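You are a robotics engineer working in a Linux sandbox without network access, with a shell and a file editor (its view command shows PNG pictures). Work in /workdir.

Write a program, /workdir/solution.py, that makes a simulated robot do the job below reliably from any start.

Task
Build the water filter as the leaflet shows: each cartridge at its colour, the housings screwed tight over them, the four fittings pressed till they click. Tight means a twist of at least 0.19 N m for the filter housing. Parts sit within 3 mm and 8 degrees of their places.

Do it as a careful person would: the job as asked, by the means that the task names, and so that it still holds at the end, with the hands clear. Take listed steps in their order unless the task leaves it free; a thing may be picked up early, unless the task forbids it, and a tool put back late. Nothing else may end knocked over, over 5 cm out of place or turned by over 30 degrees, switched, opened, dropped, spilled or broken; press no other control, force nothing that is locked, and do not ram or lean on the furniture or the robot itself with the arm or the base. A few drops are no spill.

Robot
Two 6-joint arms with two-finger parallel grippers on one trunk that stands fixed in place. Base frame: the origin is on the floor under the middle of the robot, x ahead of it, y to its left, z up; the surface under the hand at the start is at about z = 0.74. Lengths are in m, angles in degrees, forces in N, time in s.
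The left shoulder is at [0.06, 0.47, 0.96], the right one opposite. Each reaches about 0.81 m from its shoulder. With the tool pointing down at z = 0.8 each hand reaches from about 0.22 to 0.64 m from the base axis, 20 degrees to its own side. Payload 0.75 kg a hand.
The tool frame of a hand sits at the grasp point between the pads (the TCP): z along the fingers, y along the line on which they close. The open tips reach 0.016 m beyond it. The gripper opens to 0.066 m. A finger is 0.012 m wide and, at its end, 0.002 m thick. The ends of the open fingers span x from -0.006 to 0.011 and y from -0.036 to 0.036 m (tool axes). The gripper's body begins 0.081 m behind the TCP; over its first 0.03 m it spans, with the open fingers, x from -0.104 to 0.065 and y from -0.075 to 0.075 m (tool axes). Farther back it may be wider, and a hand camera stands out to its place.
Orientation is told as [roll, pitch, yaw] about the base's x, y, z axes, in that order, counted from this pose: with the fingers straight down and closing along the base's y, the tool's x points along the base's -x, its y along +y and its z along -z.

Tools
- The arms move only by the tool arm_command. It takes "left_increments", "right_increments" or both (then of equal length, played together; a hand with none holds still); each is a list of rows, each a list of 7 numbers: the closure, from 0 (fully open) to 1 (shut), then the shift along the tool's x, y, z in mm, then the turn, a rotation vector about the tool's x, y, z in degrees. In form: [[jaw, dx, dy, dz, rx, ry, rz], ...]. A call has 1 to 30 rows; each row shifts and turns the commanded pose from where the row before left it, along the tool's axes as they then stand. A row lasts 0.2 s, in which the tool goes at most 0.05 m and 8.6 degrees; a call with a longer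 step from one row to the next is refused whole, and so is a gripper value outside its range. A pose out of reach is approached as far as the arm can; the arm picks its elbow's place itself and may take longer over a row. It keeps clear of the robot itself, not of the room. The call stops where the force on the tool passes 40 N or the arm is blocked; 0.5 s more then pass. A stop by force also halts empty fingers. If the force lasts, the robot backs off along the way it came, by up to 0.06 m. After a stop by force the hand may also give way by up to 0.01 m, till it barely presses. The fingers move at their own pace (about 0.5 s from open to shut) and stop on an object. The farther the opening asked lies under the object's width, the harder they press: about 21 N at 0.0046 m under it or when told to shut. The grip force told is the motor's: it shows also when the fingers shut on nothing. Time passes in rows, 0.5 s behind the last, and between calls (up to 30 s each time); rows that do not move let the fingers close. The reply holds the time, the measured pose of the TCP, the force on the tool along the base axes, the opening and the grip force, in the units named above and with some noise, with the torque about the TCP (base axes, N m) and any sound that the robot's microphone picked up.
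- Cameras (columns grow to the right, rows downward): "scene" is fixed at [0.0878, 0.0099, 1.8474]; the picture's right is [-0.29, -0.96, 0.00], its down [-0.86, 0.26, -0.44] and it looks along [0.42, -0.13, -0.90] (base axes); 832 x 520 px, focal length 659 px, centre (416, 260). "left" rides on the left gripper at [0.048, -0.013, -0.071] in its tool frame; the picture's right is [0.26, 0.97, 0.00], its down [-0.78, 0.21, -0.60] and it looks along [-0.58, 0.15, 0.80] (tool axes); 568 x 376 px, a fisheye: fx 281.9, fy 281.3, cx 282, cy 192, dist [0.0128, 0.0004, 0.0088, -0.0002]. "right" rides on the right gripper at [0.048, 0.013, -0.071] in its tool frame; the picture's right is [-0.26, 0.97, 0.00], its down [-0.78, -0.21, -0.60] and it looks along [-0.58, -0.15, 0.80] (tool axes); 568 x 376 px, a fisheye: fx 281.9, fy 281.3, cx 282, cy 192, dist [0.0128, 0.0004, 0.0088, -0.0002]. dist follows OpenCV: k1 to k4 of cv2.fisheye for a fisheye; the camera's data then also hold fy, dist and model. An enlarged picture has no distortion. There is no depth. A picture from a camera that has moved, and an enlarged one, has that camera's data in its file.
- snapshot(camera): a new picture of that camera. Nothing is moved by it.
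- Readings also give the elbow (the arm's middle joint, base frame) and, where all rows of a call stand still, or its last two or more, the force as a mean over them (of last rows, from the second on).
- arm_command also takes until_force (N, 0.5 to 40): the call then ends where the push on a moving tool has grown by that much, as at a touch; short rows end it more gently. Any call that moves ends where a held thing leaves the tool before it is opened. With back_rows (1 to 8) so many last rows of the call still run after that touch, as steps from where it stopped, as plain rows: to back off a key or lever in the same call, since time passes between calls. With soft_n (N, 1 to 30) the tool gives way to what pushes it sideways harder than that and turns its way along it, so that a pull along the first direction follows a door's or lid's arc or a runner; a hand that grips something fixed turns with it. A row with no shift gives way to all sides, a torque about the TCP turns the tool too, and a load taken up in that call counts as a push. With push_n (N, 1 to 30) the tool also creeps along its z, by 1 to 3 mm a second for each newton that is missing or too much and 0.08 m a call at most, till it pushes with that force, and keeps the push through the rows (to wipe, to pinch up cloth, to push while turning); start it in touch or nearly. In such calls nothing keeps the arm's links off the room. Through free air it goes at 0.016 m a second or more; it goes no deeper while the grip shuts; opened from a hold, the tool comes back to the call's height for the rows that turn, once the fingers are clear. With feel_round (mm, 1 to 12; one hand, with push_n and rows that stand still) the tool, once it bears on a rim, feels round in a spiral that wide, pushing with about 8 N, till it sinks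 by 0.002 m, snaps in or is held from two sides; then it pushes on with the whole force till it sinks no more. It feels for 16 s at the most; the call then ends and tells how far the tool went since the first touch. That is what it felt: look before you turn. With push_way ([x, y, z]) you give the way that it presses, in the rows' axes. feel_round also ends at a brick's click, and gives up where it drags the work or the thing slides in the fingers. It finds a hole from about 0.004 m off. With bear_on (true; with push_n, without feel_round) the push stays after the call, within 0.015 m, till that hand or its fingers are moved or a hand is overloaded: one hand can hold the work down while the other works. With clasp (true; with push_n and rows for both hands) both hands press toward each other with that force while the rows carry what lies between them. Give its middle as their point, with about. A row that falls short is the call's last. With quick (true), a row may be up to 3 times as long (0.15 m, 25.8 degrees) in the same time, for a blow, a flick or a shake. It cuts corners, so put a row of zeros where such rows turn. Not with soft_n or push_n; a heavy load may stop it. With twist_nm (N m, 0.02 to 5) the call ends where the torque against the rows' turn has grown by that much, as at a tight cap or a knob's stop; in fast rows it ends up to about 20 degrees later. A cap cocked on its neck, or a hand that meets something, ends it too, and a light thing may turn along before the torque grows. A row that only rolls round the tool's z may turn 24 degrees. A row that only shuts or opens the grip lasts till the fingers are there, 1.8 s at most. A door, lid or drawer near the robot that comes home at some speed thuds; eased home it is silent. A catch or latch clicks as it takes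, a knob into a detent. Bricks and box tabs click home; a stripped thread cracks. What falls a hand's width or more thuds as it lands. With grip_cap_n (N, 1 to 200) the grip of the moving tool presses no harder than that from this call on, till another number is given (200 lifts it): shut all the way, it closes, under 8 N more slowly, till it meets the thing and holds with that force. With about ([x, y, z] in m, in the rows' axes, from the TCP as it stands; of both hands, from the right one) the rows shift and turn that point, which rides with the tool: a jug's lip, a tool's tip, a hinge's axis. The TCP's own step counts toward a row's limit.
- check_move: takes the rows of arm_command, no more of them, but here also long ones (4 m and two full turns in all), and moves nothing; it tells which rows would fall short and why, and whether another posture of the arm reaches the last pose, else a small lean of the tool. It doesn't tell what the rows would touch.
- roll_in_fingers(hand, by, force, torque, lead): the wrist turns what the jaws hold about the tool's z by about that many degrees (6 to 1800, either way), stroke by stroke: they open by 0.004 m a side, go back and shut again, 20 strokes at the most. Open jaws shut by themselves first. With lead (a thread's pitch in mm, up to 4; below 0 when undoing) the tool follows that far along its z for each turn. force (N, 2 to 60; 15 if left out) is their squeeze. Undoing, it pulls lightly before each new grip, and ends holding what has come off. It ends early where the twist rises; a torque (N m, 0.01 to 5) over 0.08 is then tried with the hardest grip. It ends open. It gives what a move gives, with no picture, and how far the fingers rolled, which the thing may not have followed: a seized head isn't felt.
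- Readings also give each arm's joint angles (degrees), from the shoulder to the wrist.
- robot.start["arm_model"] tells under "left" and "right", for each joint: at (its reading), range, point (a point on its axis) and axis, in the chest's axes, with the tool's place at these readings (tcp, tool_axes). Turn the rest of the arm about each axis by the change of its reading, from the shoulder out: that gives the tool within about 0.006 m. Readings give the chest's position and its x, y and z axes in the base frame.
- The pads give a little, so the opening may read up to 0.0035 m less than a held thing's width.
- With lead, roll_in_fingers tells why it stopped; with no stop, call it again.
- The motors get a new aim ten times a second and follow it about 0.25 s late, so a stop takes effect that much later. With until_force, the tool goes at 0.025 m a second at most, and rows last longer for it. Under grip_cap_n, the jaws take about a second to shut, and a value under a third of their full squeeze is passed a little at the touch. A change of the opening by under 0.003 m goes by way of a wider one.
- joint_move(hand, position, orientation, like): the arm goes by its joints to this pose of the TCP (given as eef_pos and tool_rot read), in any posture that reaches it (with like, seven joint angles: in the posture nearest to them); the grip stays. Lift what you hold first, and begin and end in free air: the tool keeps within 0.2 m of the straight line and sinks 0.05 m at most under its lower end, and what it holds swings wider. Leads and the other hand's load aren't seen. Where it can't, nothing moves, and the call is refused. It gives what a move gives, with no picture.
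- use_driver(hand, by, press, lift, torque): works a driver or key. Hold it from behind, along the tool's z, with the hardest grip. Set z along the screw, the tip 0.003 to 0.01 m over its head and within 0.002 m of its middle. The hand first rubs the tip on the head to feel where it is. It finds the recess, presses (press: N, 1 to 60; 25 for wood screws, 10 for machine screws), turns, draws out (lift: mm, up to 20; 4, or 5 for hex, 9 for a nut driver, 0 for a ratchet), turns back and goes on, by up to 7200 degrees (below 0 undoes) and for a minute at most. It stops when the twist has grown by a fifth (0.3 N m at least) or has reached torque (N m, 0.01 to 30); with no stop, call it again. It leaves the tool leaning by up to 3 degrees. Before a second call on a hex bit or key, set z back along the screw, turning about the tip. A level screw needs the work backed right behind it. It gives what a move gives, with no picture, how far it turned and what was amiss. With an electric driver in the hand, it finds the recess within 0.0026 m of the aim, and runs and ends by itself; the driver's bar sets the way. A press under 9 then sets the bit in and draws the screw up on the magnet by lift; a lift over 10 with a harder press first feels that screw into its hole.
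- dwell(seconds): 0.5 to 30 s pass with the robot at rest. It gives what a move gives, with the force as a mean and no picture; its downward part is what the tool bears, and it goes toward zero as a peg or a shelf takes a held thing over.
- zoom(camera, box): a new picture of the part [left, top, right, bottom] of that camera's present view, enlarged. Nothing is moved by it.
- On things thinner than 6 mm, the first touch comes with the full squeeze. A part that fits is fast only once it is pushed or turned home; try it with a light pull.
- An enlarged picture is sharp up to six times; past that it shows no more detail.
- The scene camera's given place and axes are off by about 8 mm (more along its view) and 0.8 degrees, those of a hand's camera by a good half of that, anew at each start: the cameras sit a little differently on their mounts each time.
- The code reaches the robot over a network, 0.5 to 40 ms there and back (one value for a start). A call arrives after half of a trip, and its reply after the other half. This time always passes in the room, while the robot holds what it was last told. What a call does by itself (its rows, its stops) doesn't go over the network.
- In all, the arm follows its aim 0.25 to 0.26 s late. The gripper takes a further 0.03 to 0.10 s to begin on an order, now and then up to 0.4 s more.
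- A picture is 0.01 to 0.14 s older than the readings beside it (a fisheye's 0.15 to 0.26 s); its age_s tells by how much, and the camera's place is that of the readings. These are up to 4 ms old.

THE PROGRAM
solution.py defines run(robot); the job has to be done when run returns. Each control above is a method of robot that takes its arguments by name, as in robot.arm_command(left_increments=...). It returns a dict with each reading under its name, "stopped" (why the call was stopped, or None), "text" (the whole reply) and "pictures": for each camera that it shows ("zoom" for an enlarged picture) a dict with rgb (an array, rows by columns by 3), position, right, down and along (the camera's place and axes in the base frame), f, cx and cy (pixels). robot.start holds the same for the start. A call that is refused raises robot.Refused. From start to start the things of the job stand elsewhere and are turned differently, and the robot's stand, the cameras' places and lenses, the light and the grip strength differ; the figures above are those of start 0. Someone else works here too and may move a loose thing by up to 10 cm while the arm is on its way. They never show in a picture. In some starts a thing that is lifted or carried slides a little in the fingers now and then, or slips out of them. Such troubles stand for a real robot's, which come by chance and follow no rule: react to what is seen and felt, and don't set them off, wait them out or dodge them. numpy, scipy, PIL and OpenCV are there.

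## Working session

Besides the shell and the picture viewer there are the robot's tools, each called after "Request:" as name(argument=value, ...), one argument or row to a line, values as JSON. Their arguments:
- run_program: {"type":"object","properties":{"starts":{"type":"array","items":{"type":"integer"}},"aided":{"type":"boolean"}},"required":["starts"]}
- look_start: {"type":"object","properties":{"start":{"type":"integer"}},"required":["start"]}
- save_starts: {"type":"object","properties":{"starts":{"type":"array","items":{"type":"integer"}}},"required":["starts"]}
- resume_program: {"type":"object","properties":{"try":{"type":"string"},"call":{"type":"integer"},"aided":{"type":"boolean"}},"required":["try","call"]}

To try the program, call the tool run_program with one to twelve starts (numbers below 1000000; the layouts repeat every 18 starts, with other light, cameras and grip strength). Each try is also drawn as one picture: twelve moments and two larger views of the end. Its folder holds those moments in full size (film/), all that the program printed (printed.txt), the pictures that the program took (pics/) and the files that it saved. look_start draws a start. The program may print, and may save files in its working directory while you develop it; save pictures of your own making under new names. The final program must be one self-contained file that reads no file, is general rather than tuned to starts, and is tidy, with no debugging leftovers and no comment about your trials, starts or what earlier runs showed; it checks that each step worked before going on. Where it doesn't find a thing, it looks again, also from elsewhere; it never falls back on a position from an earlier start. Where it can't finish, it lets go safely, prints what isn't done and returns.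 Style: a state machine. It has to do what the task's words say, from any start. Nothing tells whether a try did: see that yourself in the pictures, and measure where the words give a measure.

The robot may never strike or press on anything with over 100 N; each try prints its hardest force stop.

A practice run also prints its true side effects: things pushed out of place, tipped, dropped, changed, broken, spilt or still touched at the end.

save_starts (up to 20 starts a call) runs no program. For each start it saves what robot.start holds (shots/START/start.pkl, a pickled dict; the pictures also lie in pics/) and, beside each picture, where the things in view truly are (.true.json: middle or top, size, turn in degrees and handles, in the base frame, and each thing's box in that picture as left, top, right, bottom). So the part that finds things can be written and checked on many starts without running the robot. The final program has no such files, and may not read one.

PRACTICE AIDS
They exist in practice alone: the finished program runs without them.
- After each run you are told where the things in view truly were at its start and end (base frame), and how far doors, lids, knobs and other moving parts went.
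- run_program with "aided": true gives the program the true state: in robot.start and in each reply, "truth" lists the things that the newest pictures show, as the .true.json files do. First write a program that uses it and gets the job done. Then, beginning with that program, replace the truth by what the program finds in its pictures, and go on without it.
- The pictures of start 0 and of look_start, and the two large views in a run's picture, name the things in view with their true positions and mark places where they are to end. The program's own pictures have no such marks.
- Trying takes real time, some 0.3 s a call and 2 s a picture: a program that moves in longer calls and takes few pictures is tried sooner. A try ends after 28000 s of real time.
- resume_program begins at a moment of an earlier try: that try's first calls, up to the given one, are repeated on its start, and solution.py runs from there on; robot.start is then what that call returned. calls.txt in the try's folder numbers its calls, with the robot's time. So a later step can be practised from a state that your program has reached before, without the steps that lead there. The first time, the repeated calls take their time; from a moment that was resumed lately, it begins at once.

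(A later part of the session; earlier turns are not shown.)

```bash
cd /workdir && cat src/a_geometry.py src/b_shape.py src/c_vision.py
```

```text
"""Builds the water filter with two arms, as a state machine over what the cameras show.

Every part has a shape model.  The scene camera finds the parts, the hand cameras measure each
part against the fingers or against the filter base, and a planner picks grasps that are in reach
and clear of everything else.  Lengths are in metres, angles in radians, poses are 4 x 4 matrices.
"""
import os

os.environ.setdefault("OPENBLAS_NUM_THREADS", "1")

from dataclasses import dataclass

import cv2
import numpy as np
from scipy.sparse.csgraph import dijkstra
from scipy.spatial import ConvexHull
from scipy.spatial.transform import Rotation

cv2.setNumThreads(1)

DEG = np.pi / 180
MM = 1e-3
UP = np.array([0.0, 0.0, 1.0])


# ---------------------------------------------------------------------------------- geometry

def rot_x(a):
    c, s = np.cos(a), np.sin(a)
    return np.array([[1, 0, 0], [0, c, -s], [0, s, c]])


def rot_y(a):
    c, s = np.cos(a), np.sin(a)
    return np.array([[c, 0, s], [0, 1, 0], [-s, 0, c]])


def rot_z(a):
    c, s = np.cos(a), np.sin(a)
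    return np.array([[c, -s, 0], [s, c, 0], [0, 0, 1]])


def rot(vector):
    return Rotation.from_rotvec(vector).as_matrix()


def rotvec(matrix):
    return Rotation.from_matrix(matrix).as_rotvec()


def frame(rotation=None, origin=(0, 0, 0)):
    pose = np.eye(4)
    if rotation is not None:
        pose[:3, :3] = rotation
    pose[:3, 3] = origin
    return pose


def shift(vector):
    return frame(None, vector)


def inverse(pose):
    return frame(pose[:3, :3].T, -pose[:3, :3].T @ pose[:3, 3])


def apply(pose, points):
    return np.asarray(points) @ pose[:3, :3].T + pose[:3, 3]


def norm(vectors):
    return np.sqrt(np.einsum("...k,...k", vectors, vectors))


def unit(vectors):
    return vectors / np.maximum(norm(vectors), 1e-12)[..., None]


def cross(a, b):
    return np.array([a[1] * b[2] - a[2] * b[1], a[2] * b[0] - a[0] * b[2], a[0] * b[1] - a[1] * b[0]])


def circle(axis, count):
    """Directions all round the axis, and the tangents there."""
    angles = np.arange(count)[:, None] * 2 * np.pi / count
    first = unit(cross(axis, (0.3, 0.8, 0.5)))
    second = cross(axis, first)
    return np.cos(angles) * first + np.sin(angles) * second, np.cos(angles) * second - np.sin(angles) * first


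def angle_between(a, b):
    return np.arccos(np.clip(unit(a) @ unit(b), -1, 1))


def wrap(angle):
    return (angle + np.pi) % (2 * np.pi) - np.pi


def heading(vector):
    return np.arctan2(vector[1], vector[0])


def turn_onto(a, b):
    """The least rotation that takes direction a to direction b."""
    return rot(unit(cross(a, b)) * angle_between(a, b))


def moved(pose, twist, pivot):
    """The pose, turned by twist[3:] about the pivot and shifted by twist[:3]."""
    turn = rot(twist[3:])
    return frame(turn, pivot + twist[:3] - turn @ pivot) @ pose


def twist_between(a, b, pivot):
    """The twist about the pivot that takes pose a to pose b."""
    change = b @ inverse(a)
    return np.concatenate([apply(change, pivot) - pivot, rotvec(change[:3, :3])])


def twist_map(origin, point, axes):
    """Turns a twist about the origin, given in these axes, into a twist about the point."""
    return np.block([[axes, np.cross(axes.T, point - origin).T], [np.zeros((3, 3)), axes]])


def blend(a, b, share):
    turn = rotvec(a[:3, :3].T @ b[:3, :3])
    return frame(a[:3, :3] @ rot(turn * share), a[:3, 3] + (b[:3, 3] - a[:3, 3]) * share)


def gap_between(a, b):
    """Distance and angle from one pose to another."""
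    cosine = (np.sum(a[:3, :3] * b[:3, :3]) - 1) / 2
    return norm(a[:3, 3] - b[:3, 3]), np.arccos(np.clip(cosine, -1, 1))


# ------------------------------------------------------------------------------ shape models

class Shape:
    """A body of cones and convex hulls, with the edges by which a picture shows it.

    Sizes are given in millimetres.  An edge's tone is +1 where the body is brighter than what
    lies beside it, -1 where it is darker and 0 where that is not known.
    """

    def __init__(self):
        self.cones, self.opaque, self.hulls, self.rings, self.lines = [], [], [], [], []
        self.points = np.zeros((0, 3))      # spread over the surface

    def lathe(self, profile, origin=(0, 0, 0), axis=UP, tone=0, creases=(), shown=True, clear=False):
        """Adds a body of revolution; profile lists (height, radius) from its foot upward."""
        origin, axis = np.array(origin) * MM, unit(np.array(axis, float))
        profile = np.array([(profile[0][0], 0), *profile, (profile[-1][0], 0)]) * MM
        normals = unit(np.diff(profile, axis=0)[:, ::-1] * [-1, 1])
        for (h0, r0), (h1, r1) in zip(profile, profile[1:]):
            if h1 > h0:
                self.cones.append((origin + axis * h0, axis, h1 - h0, r0, r1, tone if shown else None))
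                self.opaque += [] if clear else self.cones[-1:]
                for share in np.linspace(0, 1, int((h1 - h0) / 0.02) + 2):
                    rim = circle(axis, 12 if r0 > 0.008 else 6)[0] * (r0 + (r1 - r0) * share)
                    self.points = np.vstack([self.points, origin + axis * (h0 + (h1 - h0) * share) + rim])
        for i, (height, radius) in enumerate(profile[1:-1]):
            below, above = normals[i], normals[i + 1]
            convex = below[0] * above[1] - below[1] * above[0] < 0
            if shown and (convex or i in creases):
                self.rings.append((origin + axis * height, axis, radius, tone, (below, above), i in creases))
        return self

    def ring(self, centre, radius, tone=0, axis=UP):
        self.rings.append((np.array(centre) * MM, np.array(axis, float), radius * MM, tone, None, True))
        return self

    def line(self, corners, tone=0):
        """Adds a chain of edges, with the body on their left as seen from outside."""
        corners = np.array(corners) * MM
        self.lines += [(a, b, tone) for a, b in zip(corners, corners[1:])]
        return self

    def hull(self, corners):
        planes = ConvexHull(np.array(corners) * MM).equations
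        self.hulls.append(np.unique(planes.round(7), axis=0))
        self.points = np.vstack([self.points, np.array(corners) * MM])
        return self

    def box(self, low, high, tone=None):
        (x0, y0, z0), (x1, y1, z1) = low, high
        self.hull([(x, y, z) for x in (x0, x1) for y in (y0, y1) for z in (z0, z1)])
        if tone is not None:
            self.line([(x0, y0, z1), (x1, y0, z1), (x1, y1, z1), (x0, y1, z1), (x0, y0, z1)], tone)
        return self

    def edges(self, eye, spacing):
        """Points, tangents and tones of the edges that an eye at this place sees."""
        parts = []
        lines = list(self.lines)
        for foot, axis, length, r0, r1, tone in self.cones:
            to_eye = eye - foot
            across = to_eye - axis * (to_eye @ axis)
            cosine = (r0 + (r1 - r0) / length * (to_eye @ axis)) / max(norm(across), 1e-9)
            if tone is not None and abs(cosine) < 1:
                across = unit(across)
                for side in (1, -1):
                    out = across * cosine + cross(axis, across) * side * np.sqrt(1 - cosine ** 2)
                    ends = (foot + out * r0, foot + axis * length + out * r1)
                    lines.append((*ends[::side], tone))
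        for a, b, tone in lines:
            count = int(norm(b - a) / spacing + 0.5)
            shares = (np.arange(count)[:, None] + 0.5) / max(count, 1)
            parts.append((a + (b - a) * shares, np.tile(unit(b - a), (count, 1)), np.full(count, tone)))
        for centre, axis, radius, tone, faces, crease in self.rings:
            count = max(8, int(2 * np.pi * radius / spacing))
            out, tangents = circle(axis, count)
            points = centre + out * radius
            tones, keep = np.full(count, tone), np.ones(count, bool)
            if faces is not None:
                below, above = (np.sum((n[0] * axis + n[1] * out) * (eye - points), 1) > 0 for n in faces)
                tangents[below & ~above] *= -1
                tones[below & above] = 0
                keep = (below != above) | (below & above & crease)
            parts.append((points[keep], tangents[keep], tones[keep]))
        points, tangents, tones = (np.concatenate(column) for column in zip(*parts))
        seen = ~self.hides(eye, points + unit(eye - points) * 0.3 * MM, -0.1 * MM)
        return points[seen], tangents[seen], tones[seen]

    def hides(self, eye, points, grow):
        """Which of the points the body, grown by this much, hides from the eye."""
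        rays = points - eye
        hidden = np.zeros(len(points), bool)
        for foot, axis, length, r0, r1, _ in self.opaque:
            start, slope = eye - foot, (r1 - r0) / length
            h0, climb = start @ axis, rays @ axis
            climb = np.where(np.abs(climb) < 1e-9, 1e-9, climb)
            pad = max(grow, 0)
            ends = (-pad - h0) / climb, (length + pad - h0) / climb
            near, far = np.maximum(np.minimum(*ends), 0), np.minimum(np.maximum(*ends), 1)
            radius = r0 + grow + slope * h0
            a = np.sum(rays * rays, 1) - climb ** 2 * (1 + slope ** 2)
            b = rays @ start - climb * (h0 + slope * radius)
            c = start @ start - h0 ** 2 - radius ** 2
            vertex = np.clip(-b / np.where(np.abs(a) < 1e-12, 1e-12, a), near, far)
            least = np.minimum.reduce([(a * t + 2 * b) * t + c for t in (near, far, vertex)])
            hidden |= (near < far) & (least < 0)
        for planes in self.hulls:
            rate = rays @ planes[:, :3].T
            rate = np.where(np.abs(rate) < 1e-12, 1e-12, rate)
            entry = (grow - planes[:, 3] - planes[:, :3] @ eye) / rate
            near = np.where(rate < 0, entry, 0).max(1, initial=0)
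            far = np.where(rate > 0, entry, 1).min(1, initial=1)
            hidden |= near < far
        return hidden

    def distance(self, points):
        """About how far each point is from the body; negative inside."""
        least = np.full(points.shape[:-1], np.inf)
        for foot, axis, length, r0, r1, _ in self.cones:
            offset = points - foot
            height = offset @ axis
            radial = np.sqrt(np.maximum(np.sum(offset * offset, -1) - height ** 2, 0))
            side = radial - r0 - (r1 - r0) * np.clip(height / length, 0, 1)
            end = np.maximum(-height, height - length)
            outside = np.hypot(np.maximum(side, 0), np.maximum(end, 0))
            least = np.minimum(least, outside + np.minimum(np.maximum(side, end), 0))
        for planes in self.hulls:
            least = np.minimum(least, (points @ planes[:, :3].T + planes[:, 3]).max(-1))
        return least


# ------------------------------------------------------------------------------------ vision

class View:
    """A picture without distortion, and the camera that took it."""

    def __init__(self, picture, camera):
        self.rgb, self.camera = picture["rgb"], camera
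        self.focal, self.centre = picture["f"], np.array([picture["cx"], picture["cy"]])
        self.size = np.array(self.rgb.shape[1::-1])
        self.smooth = cv2.GaussianBlur(self.rgb.astype(np.float32), (0, 0), 0.7) + 25
        self.blank = cv2.dilate(cv2.erode(np.uint8(self.rgb.max(2) == 0), np.ones((3, 3))), np.ones((13, 13))) > 0
        self.fields, self.sweeps = {}, {}
        self.pose = camera.pose

    @property
    def eye(self):
        return self.pose[:3, 3]

    def project(self, points):
        local = (points - self.eye) @ self.pose[:3, :3]
        return local[..., :2] / np.maximum(local[..., 2:], 1e-3) * self.focal + self.centre

    def rays(self, pixels):
        flat = (np.asarray(pixels) - self.centre) / self.focal
        return np.concatenate([flat, np.ones_like(flat[..., :1])], -1) @ self.pose[:3, :3].T

    def on_level(self, pixels, height):
        rays = self.rays(pixels)
        return self.eye + rays * ((height - self.eye[2]) / rays[..., 2])[..., None]

    def contains(self, pixels, border=3):
        x, y = np.moveaxis(np.clip(pixels, 0, self.size - 1).astype(int), -1, 0)
        return np.all((pixels >= border) & (pixels < self.size - border), -1) & ~self.blank[y, x]

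    def pixel_size(self, point):
        return max((point - self.eye) @ self.pose[:3, 2], 0.03) / self.focal

    def sample(self, image, pixels):
        pixels = pixels.astype(np.float32)
        return cv2.remap(image, pixels[..., 0], pixels[..., 1], cv2.INTER_LINEAR, borderMode=cv2.BORDER_REPLICATE)

    def colours(self, pixels):
        """Brightness, redness and blueness at the pixels, as logarithms against the camera's white."""
        x, y = np.moveaxis(np.clip(pixels, 0, self.size - 1).astype(int), -1, 0)
        red, green, blue = np.moveaxis(np.log((self.smooth[y, x] - 25) / self.camera.white + 0.05), -1, 0)
        return np.stack([(red + green + blue) / 3, red - green, blue - green], -1)

    def edge_field(self, blur):
        """Thin edges as doubled-angle vectors, spread so that a line scores 1 on itself."""
        if None not in self.fields:
            gx, gy = (cv2.Sobel(self.smooth, cv2.CV_32F, *order, scale=1 / 8) for order in ((1, 0), (0, 1)))
            cos2, sin2 = np.mean(gx * gx - gy * gy, 2), np.mean(2 * gx * gy, 2)
            contrast = np.sqrt(np.mean((gx * gx + gy * gy) / self.smooth ** 2, 2))
            power = np.hypot(cos2, sin2) + 1e-12
            angle = np.arctan2(sin2, cos2) / 2
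            x, y = np.meshgrid(*(np.arange(n, dtype=np.float32) for n in self.size))
            ahead, behind = (cv2.remap(power, x + k * np.cos(angle), y + k * np.sin(angle), cv2.INTER_LINEAR) for k in (1, -1))
            weight = np.clip((contrast - 0.008) / 0.022, 0, 1) * (power >= ahead) * (power >= behind)
            self.fields[None] = np.dstack([cos2, sin2]) * (weight / power)[..., None]
        if blur not in self.fields:
            field = cv2.GaussianBlur(self.fields[None], (0, 0), blur) * np.float32(2.5 * blur)
            self.fields[blur] = field / np.maximum(norm(field), 1)[..., None]
        return self.fields[blur]

    def is_busy(self, points, radius):
        """Whether the picture has edges within this distance of each point."""
        self.edge_field(1.5)
        width = 2 * int(radius / self.pixel_size(np.median(points, axis=0))) + 5
        amount = cv2.blur(norm(self.fields[None]), (width, width)) * width
        x, y = self.project(points).astype(int).T
        return amount[y, x] > 0.9


def camera_pose(picture):
    axes = np.column_stack([picture["right"], picture["down"], picture["along"]])
    return frame(Rotation.from_matrix(axes).as_matrix(), picture["position"])


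@dataclass
class Match:
    pose: np.ndarray
    support: float      # share of the visible edge points that lie on an edge of the picture
    count: int          # visible edge points
    strain: float       # how far the pose lies from the guess, in standard deviations
    information: np.ndarray

    @property
    def merit(self):
        return self.support - 0.003 * self.strain ** 2


def spread(across, height=None, tilt=0.0, yaw=None):
    """Columns that span the uncertainty of a pose, as twists."""
    return np.diag([across, across, across if height is None else height, tilt, tilt, tilt if yaw is None else yaw])


class Fitter:
    """Fits the pose of a rigid group of shapes to the edges of one picture."""

    def __init__(self, view, members, pivot, hiders=(), roughness=0.15 * MM):
        self.view, self.members, self.pivot = view, members, np.asarray(pivot)
        self.hiders, self.roughness = hiders, roughness

    def outline(self, pose, step=5.0, border=3):
        """The edges that the camera sees; with no border, also those outside the picture."""
        view = self.view
        spacing = step * view.pixel_size(apply(pose, self.pivot))
        placed = [(shape, pose @ at) for shape, at in self.members]
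        parts = []
        for i, (shape, at) in enumerate(placed):
            points, tangents, tones = shape.edges(apply(inverse(at), view.eye), spacing)
            points, tangents = apply(at, points), tangents @ at[:3, :3].T
            keep = (points - view.eye) @ view.pose[:3, 2] > 0.015
            if border is not None:
                keep &= view.contains(view.project(points), border)
            for other, where, grow in [(*m, 0.5 * MM) for m in placed[:i] + placed[i + 1:]] + list(self.hiders):
                back = inverse(where)
                keep[keep] = ~other.hides(apply(back, view.eye), apply(back, points[keep]), grow)
            parts.append((points[keep], tangents[keep], tones[keep]))
        return [np.concatenate(column) for column in zip(*parts)]

    def directions(self, points, tangents):
        pixels = self.view.project(points)
        return pixels, unit(self.view.project(points + tangents * 1e-4) - pixels)

    def scores(self, points, tangents, twists, pivot, blur):
        """How well the outline lies on edges of the picture after each of these twists."""
        view = self.view
        turns, to_camera = rot(twists[:, 3:]), view.pose[:3, :3]
        axes = (turns.transpose(0, 2, 1) @ to_camera).astype(np.float32)
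        offset = ((pivot + twists[:, :3] - view.eye) @ to_camera).astype(np.float32)
        local = (points - pivot).astype(np.float32) @ axes + offset[:, None]
        flat = local[..., :2] / np.maximum(local[..., 2:], np.float32(0.01))
        along = tangents.astype(np.float32) @ axes
        dx, dy = (along[..., k] - flat[..., k] * along[..., 2] for k in (0, 1))
        pixels = flat * np.float32(view.focal) + view.centre.astype(np.float32)
        field = cv2.remap(view.edge_field(blur), pixels[..., 0], pixels[..., 1], cv2.INTER_NEAREST)
        return np.mean((field[..., 0] * (dy * dy - dx * dx) - field[..., 1] * 2 * dx * dy) / (dx * dx + dy * dy + 1e-9), 1)

    def slide(self, pose, places, turns, step):
        """The best poses among those with the pivot at these places and turned by these angles."""
        view, pivot, found = self.view, apply(pose, self.pivot), []
        points, tangents, _ = self.outline(pose, 3.0, None)
        chosen = np.linspace(0, len(points) - 1, min(len(points), 72)).astype(int)
        field = view.edge_field(float(np.clip(2 ** np.round(np.log2(0.55 * step / view.pixel_size(pivot))), 1, 16)))
        offsets = (view.project(places) - view.project(pivot)).astype(np.float32)
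        for turn in turns:
            pixels, along = self.directions((points[chosen] - pivot) @ rot_z(turn).T + pivot, tangents[chosen] @ rot_z(turn).T)
            weights = np.column_stack([along[:, 1] ** 2 - along[:, 0] ** 2, -2 * along[:, 0] * along[:, 1]]) / len(chosen)
            values = cv2.remap(field, offsets[:, None] + pixels.astype(np.float32), None, cv2.INTER_NEAREST)
            scores = values.reshape(len(places), -1) @ weights.ravel().astype(np.float32)
            for _ in range(3):
                best = scores.argmax()
                found.append((scores[best], turn, places[best]))
                scores[norm(places - places[best]) < 3 * step] = -1
        found.sort(key=lambda entry: -entry[0])
        return [(score, frame(rot_z(turn), place) @ shift(-pivot) @ pose) for score, turn, place in found[:8]]

    def search(self, guess, doubt, effort, keep):
        """The likeliest poses within the doubt about the guess, by a shrinking random search."""
        points, tangents, _ = self.outline(guess)
        if len(points) < 12:
            return []
        chosen = np.linspace(0, len(points) - 1, min(len(points), 120)).astype(int)
        points, tangents = points[chosen], tangents[chosen]
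        pivot = apply(guess, self.pivot)
        random = np.random.default_rng(1)
        steps = random.standard_normal((int(3000 * effort), doubt.shape[1])) * 1.2
        steps[0] = 0
        slopes = (self.slopes(points, self.directions(points, tangents)[1], pivot) @ doubt)
        values, vectors = np.linalg.eigh(slopes.T @ slopes / len(points))
        pixels = np.sqrt(np.maximum(values, 1e-9))
        blurs = [blur for blur in (12, 6, 3) if blur < pixels.max() * 0.6] + [1.5]
        for blur in blurs:
            for _ in range(2):
                merit = self.scores(points, tangents, steps @ doubt.T, pivot, blur) - 0.004 * np.sum(steps ** 2, 1)
                order = np.argsort(-merit)
                best = self.distinct(steps[order[:400]], vectors * pixels, blur, 24)
                stride = vectors * np.minimum(blur * 0.7 / pixels, 0.7)
                steps = np.vstack([best, np.repeat(best, 36, 0) + random.standard_normal((36 * len(best), len(pixels))) @ stride.T])
        return [moved(guess, doubt @ step, pivot) for step in self.distinct(best, vectors * pixels, 3.0, keep)]

    @staticmethod
    def distinct(steps, metric, apart, count):
        places, kept = steps @ metric, []
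        free = np.ones(len(steps), bool)
        while free.any() and len(kept) < count:
            kept.append(np.argmax(free))
            free &= norm(places - places[kept[-1]]) > apart
        return steps[kept]

    def slopes(self, points, along, pivot):
        """Pixels by which each edge point moves across its edge, per unit of twist."""
        view = self.view
        local = (points - view.eye) @ view.pose[:3, :3]
        across = np.column_stack([-along[:, 1], along[:, 0]])
        rate = np.column_stack([across, -np.sum(across * local[:, :2], 1) / local[:, 2]]) * (view.focal / local[:, 2:])
        rate = rate @ view.pose[:3, :3].T
        return np.hstack([rate, np.cross(points - pivot, rate)])

    def offsets(self, pixels, along, tones, reach):
        """For each edge point, how far across it the picture's edge lies, and how clear it is."""
        across = np.column_stack([-along[:, 1], along[:, 0]])
        steps = np.arange(-reach - 2, reach + 2.1, 0.5)
        grid = pixels[:, None] + across[:, None] * steps[:, None]
        profile = sum(self.view.sample(self.view.smooth, grid + k * along[:, None]) for k in (-1.5, 0, 1.5)) / 3
        rise = (profile[:, 4:] - profile[:, :-4]) / 2
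        steep = norm(rise)
        clear = norm(rise / profile[:, 2:-2])[:, 1:-1] / np.sqrt(3)
        fits = (rise[:, 1:-1] @ np.float32([0.25, 0.25, 0.5])) * tones[:, None] <= 0
        left, middle, right = steep[:, :-2], steep[:, 1:-1], steep[:, 2:]
        peak = (middle >= left) & (middle > right) & fits & (clear > 0.01)
        merit = peak * np.minimum(clear, 0.15) ** 0.7 * np.exp(-(steps[3:-3] / (reach + 0.5)) ** 2)
        best = np.arange(len(pixels)), merit.argmax(1)
        left, middle, right, found = left[best], middle[best], right[best], merit[best] > 0
        offset = steps[3:-3][best[1]] + 0.25 * (left - right) / np.minimum(left - 2 * middle + right, -1e-9)
        return np.where(found, offset, 0), found * np.minimum(clear[best] / 0.035, 1)

    def refine(self, start, guess, doubt, reaches=(5, 3, 2)):
        """Weighs the edges near the outline against the doubt; the outline may swell or shrink a little."""
        pivot = apply(guess, self.pivot)
        step = np.linalg.lstsq(doubt, twist_between(guess, start, pivot), rcond=None)[0]
        pose = moved(guess, doubt @ step, pivot)
        noise = max(0.45, 0.7 * self.roughness / self.view.pixel_size(pivot))
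        for reach in reaches:
            points, tangents, tones = self.outline(pose)
            if len(points) < 12:
                return Match(pose, 0.0, len(points), 0.0, np.zeros((6, 6)))
            pixels, along = self.directions(points, tangents)
            reach *= max(1.0, noise / 0.7)
            offset, clear = self.offsets(pixels, along, tones, reach)
            slopes = np.column_stack([self.slopes(points, along, apply(pose, self.pivot)), np.full(len(points), 1.2 * noise)])
            rates, change = np.hstack([slopes[:, :6] @ doubt, slopes[:, 6:]]), np.zeros(len(step) + 1)
            for width in (2.0, 1.3, 0.9, 0.7):
                miss = (offset - rates @ change) / (width * reach)
                weight = clear * np.maximum(1 - miss ** 2, 0) ** 2 / noise ** 2 * min(1, 16 / len(points))
                normal = rates.T @ (rates * weight[:, None]) + np.eye(len(change))
                change = np.linalg.solve(normal, rates.T @ (weight * offset) - np.append(step, 0))
            step = step + change[:-1]
            pose = moved(guess, doubt @ step, pivot)
        support = np.mean(clear * np.exp(-0.5 * ((offset - rates @ change) / (2 * noise)) ** 2))
        full = slopes.T @ (slopes * weight[:, None])
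        information = full[:6, :6] - np.outer(full[6, :6], full[6, :6]) / (full[6, 6] + 1)
        return Match(pose, support, len(points), np.hypot(norm(step), change[-1]), information)

    def fit(self, guess, doubt, effort=1.0, keep=3):
        matches = [self.refine(start, guess, doubt) for start in self.search(guess, doubt, effort, keep)]
        if not matches:
            return Match(guess, 0.0, 0, 0.0, np.zeros((6, 6)))
        best = max(matches, key=lambda match: match.merit)
        return self.refine(best.pose, guess, doubt, (3, 2))
```

```bash
cd /workdir && cat src/d_parts.py src/e_belief.py src/f_arm.py
```

```text
# ------------------------------------------------------------------------------------- parts

TABLE = 0.74
BOARD_THICKNESS = 9 * MM
BOSSES = [(-86, 24), (0, 24), (86, 24)]
INLET, VENT, TAP, OUTLET = (-104, -38), (-43, -38), (43, -38), (104, -38)
BASE_HEIGHT = 33.4 * MM
HOLDERS = [(-265.4, -105.6, 16.5), (-213, -105.6, 16.5), (205.1, -105.7, 17)]
STEM = [(0, 3.7), (1.5, 4.9), (12.4, 4.9)]


def base_shape():
    """The origin is the middle of the top; x runs from IN to OUT and y toward the housings."""
    shape = Shape().box((-130, -62, -26.5), (130, 62, 0), tone=1)
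    shape.line([(130, -62, -26.5), (-130, -62, -26.5), (-130, 62, -26.5), (130, 62, -26.5), (130, -62, -26.5)])
    for place in BOSSES:
        shape.lathe([(0, 26.7), (1.7, 26.7)], (*place, 0), tone=-1)
        shape.lathe([(0, 23.5), (9.7, 23.5)], (*place, 0))
        shape.lathe([(9.7, 6.3), (21.3, 6.3), (25.7, 3.7)], (*place, 0), tone=-1)
    for place in (INLET, VENT, OUTLET):
        shape.ring((*place, 0), 5.4, tone=-1)
    return shape.lathe([(0, 3.9), (12, 3.9), (14, 2.5)], (*TAP, 0), tone=-1)


def board_shape():
    """The origin is the middle of the top; the blocks with the holes are on its -y side."""
    shape = Shape().box((-317, -170, -9), (317, 170, 0), tone=0)
    shape.line([(317, -170, -9), (-317, -170, -9), (-317, 170, -9), (317, 170, -9), (317, -170, -9)])
    shape.box((-284.4, -124, 0), (-186.4, -86.5, 16.5), tone=0).box((179.7, -131, 0), (230.7, -80, 17), tone=0)
    for place in HOLDERS:
        shape.ring(place, 5.6, tone=-1)
    return shape


def leaflet_shape():
    """The origin is the middle of the front edge on the table; the sheet leans back toward y."""
    face = [(-210, 0, 1), (210, 0, 1), (210, 141, 264), (-210, 141, 264)]
    return Shape().hull(face + [(-210, 190, 0), (210, 190, 0)]).line(face + face[:1])


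def cartridge_shape():
    return Shape().lathe([(0, 19.4), (91.2, 19.4)], creases=(0, 1)).ring((0, 0, 91.2), 8.75).ring((0, 0, 0), 8.75)


def housing_shape():
    shape = Shape().lathe([(0, 27.6), (16, 27.6)], creases=(0, 1))
    shape.lathe([(8, 27), (101, 27), (106.8, 24.4), (110.6, 17.5)], clear=True)
    return shape.lathe([(8, 23.9), (100.8, 23.9), (105.7, 20.6)])


def stopper_shape():
    return Shape().lathe(STEM + [(15.8, 8.2), (26.4, 8.2), (28.8, 7.2)], creases=(5,))


def knob_shape():
    return Shape().lathe([(0, 12), (1, 13.15), (16.8, 13.15), (19, 11.5)])


def elbow_shape():
    shape = Shape().lathe([(0, 3.8), (1.5, 5), (13.2, 5), (13.2, 9), (37, 9), (38.9, 7.4)])
    return shape.lathe([(0, 7.5), (21.8, 7.5), (21.8, 5.8), (25, 5.8)], (0, 0, 30.1), (1, 0, 0), creases=(2,))


def spout_shape():
    shape = Shape().lathe(STEM + [(12.4, 12.45), (29.7, 12.45), (35, 5.3), (35, 4.5), (79.8, 4.5)])
    arc = [(26 - 26 * np.cos(a), 0, 79.8 + 26 * np.sin(a)) for a in np.arange(9) * np.pi / 8]
    joints = np.array(arc + [(52, 0, 71)])
    for a, b in zip(joints, joints[1:]):
        shape.lathe([(0, 4.5), (norm(b - a), 4.5)], a, b - a)
    del shape.rings[-19:-1]
    return shape


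def finger_section(z):
    """Least and greatest x, inner and outer y of a shut finger at this z, in millimetres."""
    back = 16 - z
    return -1 - 0.36 * back, 9 + 0.196 * back, 0.1 * back, 1.7 + 0.441 * back


def finger_edges(gap):
    """The edges of the fingers that a hand camera sees clearly, in the tool frame."""
    (x0, x1, y0, y1), (u0, u1, v0, v1) = finger_section(16), finger_section(-34)
    chains = [[(u0, v0, -34), (x0, y0, 16), (x1, y0, 16)], [(x1, y1, 16), (u1, v1, -34)],
              [(-8.9, v0, -34), (2.7, 1.75, -1.8), (9, v0, -34)]]
    shape = Shape()
    for side in (1, -1):
        for chain in chains:
            shape.line((np.array(chain) + (0, gap / MM / 2, 0)) * (1, side, 1))
    return shape


def finger_bodies(gap):
    shape = Shape()
    corners = [(x, y, z) for z in (16, -55) for x in finger_section(z)[:2] for y in finger_section(z)[2:]]
    for side in (1, -1):
        shape.hull((np.array(corners) + (0, gap / MM / 2, 0)) * (1, side, 1))
    return shape


def gripper_balls(gap):
    """Centres and radii of balls that fill the hand, in the tool frame, and the room each needs."""
    balls = []
    for z in (15, 9, 1, -9, -21, -35, -50, -68):
        x0, x1, y0, y1 = finger_section(max(z, -55))
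        radius = (y1 - y0) / 2
        balls += [(x, side * (gap / MM / 2 + y0 + radius), z, radius, min(1 + (15 - z) / 12, 4))
                  for x in np.linspace(x0 + 0.7 * radius, x1 - 0.7 * radius, 3) for side in (1, -1)]
    balls += [(x, y, -93, 15, 5) for x in (8, -24) for y in (-62, -31, 0, 31, 62)]
    balls += [(x, side * y, z, r, 5) for x, y, z, r in ((52, 12, -79, 17), (-98, 8, -106, 21), (-78, 8, -116, 21)) for side in (1, -1)]
    balls += [(32, 0, -92, 16, 5), (-52, 0, -115, 20, 5), (-10, 0, -127, 42, 5), (0, 0, -165, 38, 8), (0, 0, -205, 42, 8)]
    balls = np.array(balls) * MM
    return balls[:, :3], balls[:, 3], balls[:, 4]


# ------------------------------------------------------------------------------------ belief

class Belief:
    """One Gaussian over the errors of all poses and calibrations, updated from picture fits."""

    SIZE = 160

    def __init__(self):
        self.covariance = np.zeros((self.SIZE, self.SIZE))
        self.members, self.used = [], 0

    def enrol(self, member, count):
        self.members.append(member)
        self.used += count
        return slice(self.used - count, self.used)

    def fade(self, slots, share, doubt):
        """Keeps this share of the errors in the slots and adds new, independent doubt."""
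        self.covariance[slots] *= share
        self.covariance[:, slots] *= share
        self.covariance[slots, slots] += doubt @ doubt.T

    def update(self, jacobian, prior, twist, information):
        """Takes in a fitted twist, which already weighs the picture against the prior."""
        link = self.covariance @ jacobian.T
        step = link @ np.linalg.solve(prior, twist)
        self.covariance -= link @ information @ np.linalg.solve(np.eye(6) + prior @ information, link.T)
        self.covariance = (self.covariance + self.covariance.T) / 2
        self.correct(step)

    def observe(self, row, miss, doubt):
        """Takes in that one quantity, with this row of the Jacobian, is greater by so much."""
        link = self.covariance @ row
        variance = row @ link + doubt ** 2
        self.covariance -= np.outer(link, link) / variance
        self.correct(link * miss / variance)

    def correct(self, step):
        for member in self.members:
            member.correct(step[member.slots])

    def redefine(self, slots, jacobian):
        change = np.eye(self.SIZE)
        change[slots] = jacobian
        self.covariance = change @ self.covariance @ change.T


class Body:
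    """Something with an uncertain pose in the frame of its parent, or of the robot."""

    def __init__(self, belief, local, doubt, parent=None, pivot=(0, 0, 0)):
        self.belief, self.slots, self.pivot = belief, belief.enrol(self, 6), np.array(pivot, float)
        self.put(local, doubt, parent)

    def put(self, local, doubt, parent=None):
        self.local, self.parent = local, parent
        self.belief.fade(self.slots, 0.0, doubt)

    def pass_to(self, parent):
        """From now on it moves with this parent; what is known of its pose is kept."""
        local, middle = self.pose, self.middle
        jacobian = self.jacobian(middle)
        if parent is not None:
            local = inverse(parent.pose) @ local
            jacobian = twist_map(middle, middle, parent.pose[:3, :3].T) @ (jacobian - parent.jacobian(middle))
        self.belief.redefine(self.slots, jacobian)
        self.local, self.parent = local, parent

    def loosen(self, doubt):
        self.belief.fade(self.slots, 1.0, doubt)

    @property
    def pose(self):
        return self.local if self.parent is None else self.parent.pose @ self.local

    @property
    def middle(self):
        return apply(self.pose, self.pivot)

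    def jacobian(self, point):
        """The body's twist about the point, per unit of each error."""
        jacobian = np.zeros((6, Belief.SIZE)) if self.parent is None else self.parent.jacobian(point)
        axes = np.eye(3) if self.parent is None else self.parent.pose[:3, :3]
        jacobian[:, self.slots] += twist_map(self.middle, point, axes)
        return jacobian

    def correct(self, step):
        self.local = moved(self.local, step, apply(self.local, self.pivot))


class Camera(Body):
    white = np.full(3, 230.0)       # how it shows the top of the filter base


# -------------------------------------------------------------------------------------- arms

SHOULDERS = {"left": np.array([0.06, 0.47, 0.96]), "right": np.array([0.06, -0.47, 0.96])}
UPPER_ARM, UPPER_ARM_BEND = np.hypot(0.05955, 0.3), np.arctan2(0.05955, 0.3)
FOREARM, HAND = 0.3, 0.2
WRIST_TO_TOOL = np.array([[0, 0, 1.0], [0, 1, 0], [-1, 0, 0]])
TOOL_DOWN = np.diag([-1.0, 1, -1])
JOINT_LOW = np.array([-100, -60, 22, -125, 14, -165]) * DEG
JOINT_HIGH = np.array([100, 69, 160, 125, 120, 165]) * DEG
FRICTION_LEAD = np.array([[-0.1, -1.3, -0.45, -0.2, -0.12, -0.2], [0.1, 0.3, 0.45, 0.2, 0.12, 0.2]]) * DEG
STIFFNESS = np.array([43.0, 80, 150, 10, 37, 10])            # N m per radian
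OPEN = 0.066


def chain(shoulder, angles):
    """The tool pose at these joint angles, and each joint's axis and a point on it."""
    waist = rot_z(angles[0])
    elbow = shoulder + waist @ rot_y(angles[1] + UPPER_ARM_BEND) @ (UP * UPPER_ARM)
    forearm = waist @ rot_y(angles[1] + angles[2] - np.pi / 2)
    wrist = elbow + forearm[:, 0] * FOREARM
    hand = forearm @ rot_x(angles[3]) @ rot_y(angles[4])
    tool = hand @ rot_x(angles[5]) @ WRIST_TO_TOOL
    axes = np.array([UP, waist[:, 1], waist[:, 1], forearm[:, 0], hand[:, 1], hand[:, 0]])
    return frame(tool, wrist + tool[:, 2] * HAND), axes, np.array([shoulder, shoulder, elbow, wrist, wrist, wrist])


def joint_angles(shoulder, poses):
    """Joint angles for tool poses, with the elbow up and the wrist bent forward."""
    tool = poses[..., :3, :3]
    x, y, z = np.moveaxis(poses[..., :3, 3] - tool[..., 2] * HAND - shoulder, -1, 0)
    waist, out = np.arctan2(y, x), np.hypot(x, y)
    span = np.hypot(out, z)
    rise = np.arctan2(z, out) + np.arccos(np.clip((UPPER_ARM ** 2 + span ** 2 - FOREARM ** 2) / (2 * UPPER_ARM * span), -1, 1))
    pitch = np.arctan2(UPPER_ARM * np.sin(rise) - z, out - UPPER_ARM * np.cos(rise))
    ahead = np.stack([np.cos(waist) * np.cos(pitch), np.sin(waist) * np.cos(pitch), -np.sin(pitch)], -1)
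    left = np.stack([-np.sin(waist), np.cos(waist), 0 * waist], -1)
    wrist = np.stack([ahead, left, np.cross(ahead, left)], -2) @ tool @ WRIST_TO_TOOL.T
    lift = np.pi / 2 - rise - UPPER_ARM_BEND
    return np.stack([waist, lift, pitch + np.pi / 2 - lift, np.arctan2(wrist[..., 1, 0], -wrist[..., 2, 0]),
                     np.arccos(np.clip(wrist[..., 0, 0], -1, 1)), np.arctan2(wrist[..., 0, 1], wrist[..., 0, 2])], -1)


def joint_margin(angles):
    return np.minimum(angles - JOINT_LOW, JOINT_HIGH - angles).min(-1)


class Arm:
    """One arm: its calibration, and motion that makes up for the friction in its joints."""

    CALIBRATION = np.diag([*(np.array([0.8, 0.6, 0.5, 2, 1.5, 2]) * DEG), *[2.5 * MM] * 3])
    SLACK = spread(0.5 * MM, tilt=0.15 * DEG)

    def __init__(self, robot, belief, side):
        self.robot, self.belief, self.side = robot, belief, side
        self.errors = np.zeros(15)      # joint offsets, shift of the shoulder, unexplained twist
        self.slots = belief.enrol(self, 15)
        self.slack_slots = slice(self.slots.start + 9, self.slots.stop)
        belief.fade(slice(self.slots.start, self.slack_slots.start), 0.0, self.CALIBRATION)
        belief.fade(self.slack_slots, 0.0, self.SLACK)
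        self.jaw, self.held, self.readings = 0.0, None, None
        self.calibrated = self.clicked = False
        self.take(robot.start)
        self.aim = self.readings                # what the motors were last told
        self.leads = FRICTION_LEAD.copy()       # aim less reading, as a joint moves back or forth
        self.lens = robot.start["pictures"][side]
        self.mount = inverse(self.read_pose(robot.start)) @ camera_pose(self.lens)
        doubt = twist_map(np.zeros(3), np.zeros(3), self.mount[:3, :3]) @ spread(2.7 * MM, 4.5 * MM, 0.3 * DEG)
        self.camera = Camera(belief, self.mount, doubt, self)

    # -- where the tool is

    def read_pose(self, reply):
        turn = Rotation.from_euler("xyz", reply[self.side + "_tool_rot"], degrees=True).as_matrix()
        return frame(turn @ TOOL_DOWN, reply[self.side + "_eef_pos"])

    def take(self, reply):
        self.reply, self.gap = reply, reply[self.side + "_finger_gap"]
        self.clicked |= any(word in line for line in reply["text"].splitlines() if "heard" in line for word in ("snap", "click"))
        self.note(self.read_pose(reply))

    def note(self, read_pose):
        readings = joint_angles(SHOULDERS[self.side], read_pose)
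        if self.readings is not None:
            share = np.exp(-norm(wrap(readings - self.readings)) / 0.8)
            self.errors[9:] *= share
            self.belief.fade(self.slack_slots, share, self.SLACK * np.sqrt(1 - share ** 2))
        self.readings = readings

    @property
    def shoulder(self):
        return SHOULDERS[self.side] + self.errors[6:9]

    @property
    def angles(self):
        return self.readings + self.errors[:6]

    @property
    def pose(self):
        return self.tool_at(self.angles)

    def tool_at(self, angles):
        pose = chain(self.shoulder, angles)[0]
        return moved(pose, self.errors[9:], pose[:3, 3])

    def solve(self, pose):
        return joint_angles(self.shoulder, moved(pose, -self.errors[9:], pose[:3, 3]))

    def joint_twists(self, point):
        _, axes, places = chain(self.shoulder, self.angles)
        return np.vstack([np.cross(axes, point - places).T, axes.T])

    def jacobian(self, point):
        jacobian = np.zeros((6, Belief.SIZE))
        slack = twist_map(self.pose[:3, 3], point, np.eye(3))
        jacobian[:, self.slots] = np.hstack([self.joint_twists(point), np.eye(6, 3), slack])
        return jacobian

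    def correct(self, step):
        self.errors += step

    # -- motion

    def command(self, aims, rest=0, **options):
        """Leads the motors' aim through these joint readings, in rows of allowed length."""
        stations = [self.aim]
        for goal in aims:
            samples = [chain(self.shoulder, angles)[0] for angles in np.linspace(stations[-1], goal, 7)]
            strides = [np.max(np.divide(gap_between(a, b), (0.042, 7.8 * DEG))) for a, b in zip(samples, samples[1:])]
            count = int(max(6 * max(strides), np.abs(goal - stations[-1]).max() / (8 * DEG))) + 1
            stations += list(np.linspace(stations[-1], goal, count + 1)[1:])
        stations += stations[-1:] * rest
        poses = [chain(SHOULDERS[self.side], angles)[0] for angles in stations]
        steps = [inverse(a) @ b for a, b in zip(poses, poses[1:])]
        rows = [[self.jaw, *np.round([*step[:3, 3] / MM, *rotvec(step[:3, :3]) / DEG], 6).tolist()] for step in steps]
        for first in range(0, len(rows), 30):
            self.take(self.robot.arm_command(**{self.side + "_increments": rows[first:first + 30]}, **options))
            self.aim = self.readings if self.reply["stopped"] else stations[min(first + 30, len(rows))]
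            if self.reply["stopped"]:
                return False
        return True

    def follow(self, path, rest=0, careful=False, free=True, **options):
        """Moves through true joint angles; careful takes up the joints' play before it starts."""
        here, aims, ways = self.readings, [], np.zeros(6)
        lead = np.clip(self.aim - here, *self.leads)
        for goal in np.array(path) - self.errors[:6]:
            ways = np.where(np.abs(goal - here) > 0.06 * DEG, np.sign(goal - here), ways)
            lead = np.select([ways < 0, ways > 0], self.leads, lead)
            if careful and not aims and np.abs(here + lead - self.aim).max() > 0.4 * DEG:
                aims.append(here + lead)
            aims.append(goal + lead)
            here = goal
        arrived = self.command(aims, rest, **options)
        if arrived and free:
            short = np.clip(here - self.readings, -0.6 * DEG, 0.6 * DEG) * np.abs(ways)
            self.leads += short * np.where([ways < 0, ways > 0], 0.75, 0.25)
            self.leads.sort(0)
        return arrived

    def line(self, goal, step=0.02, rest=0, free=True):
        """Moves straight to the pose, about this far in each row."""
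        start = self.pose
        distance, angle = gap_between(start, goal)
        count = int(max(distance / step, angle / (6 * DEG))) + 1
        return self.follow([self.solve(blend(start, goal, (k + 1) / count)) for k in range(count)], rest, True, free)

    def settle(self, goal, tolerance, point=(0, 0, 0), tries=3):
        """Corrects the pose until this point of the tool is within the tolerance."""
        for _ in range(tries):
            if norm(apply(self.pose, point) - apply(goal, point)) < tolerance or not self.line(goal):
                break

    def grip(self, opening, **options):
        self.jaw = float(np.clip(1 - opening / OPEN, 0, 1))
        self.command([], rest=1, **options)

    def push(self, force, point, rows=4, rest=1):
        """Leans on what the tool touches, with this force at this point and no torque."""
        lead = self.joint_twists(point)[:3].T @ force / STIFFNESS
        goal = self.readings + lead + np.clip(self.leads.mean(0) + 5 * lead, *self.leads)
        return self.command([self.aim + (goal - self.aim) * (k + 1) / rows for k in range(rows)], rest)

    # -- seeing

    def shape(self):
        """The arm's links and hand, roughly, as they hide things from the scene camera."""
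        tool, _, places = chain(self.shoulder, self.angles)
        shape = Shape().hull(np.vstack([apply(tool, gripper_balls(self.gap)[0]) + 0.02 * way for way in (*np.eye(3), *-np.eye(3))]) / MM)
        for a, b in zip(places[1:4] / MM, np.array([*places[2:4], apply(tool, (0, 0, -0.1))]) / MM):
            shape.lathe([(-40, 55), (norm(b - a) + 20, 55)], a, b - a)
        return shape

    def look(self, points, least=0.2):
        """An enlarged picture from the hand camera that takes in these points."""
        local = apply(inverse(self.camera.pose), points)
        flat = np.clip(local[:, :2] / np.maximum(local[:, 2:], 0.01), (-1.3, -0.75), (1.3, 0.75))
        (u, v), half = (flat.min(0) + flat.max(0)) / 2, max(np.ptp(flat, axis=0).max() / 2, least)
        ends = np.array([(u - half, v), (u + half, v)])
        ends *= (self.lens["f"] * np.arctan(norm(ends)) / np.maximum(norm(ends), 1e-9))[:, None]
        height, width = self.lens["rgb"].shape[:2]
        left, right = np.clip(ends[:, 0] + self.lens["cx"], 0, width).tolist()
        middle = float(np.clip(ends[:, 1].mean() + self.lens["cy"], 12, height - 12))
        picture = self.robot.zoom(camera=self.side, box=[left, middle - 10, right, middle + 10])["pictures"]["zoom"]
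        self.note(camera_pose(picture) @ inverse(self.mount))
        return View(picture, self.camera)
```

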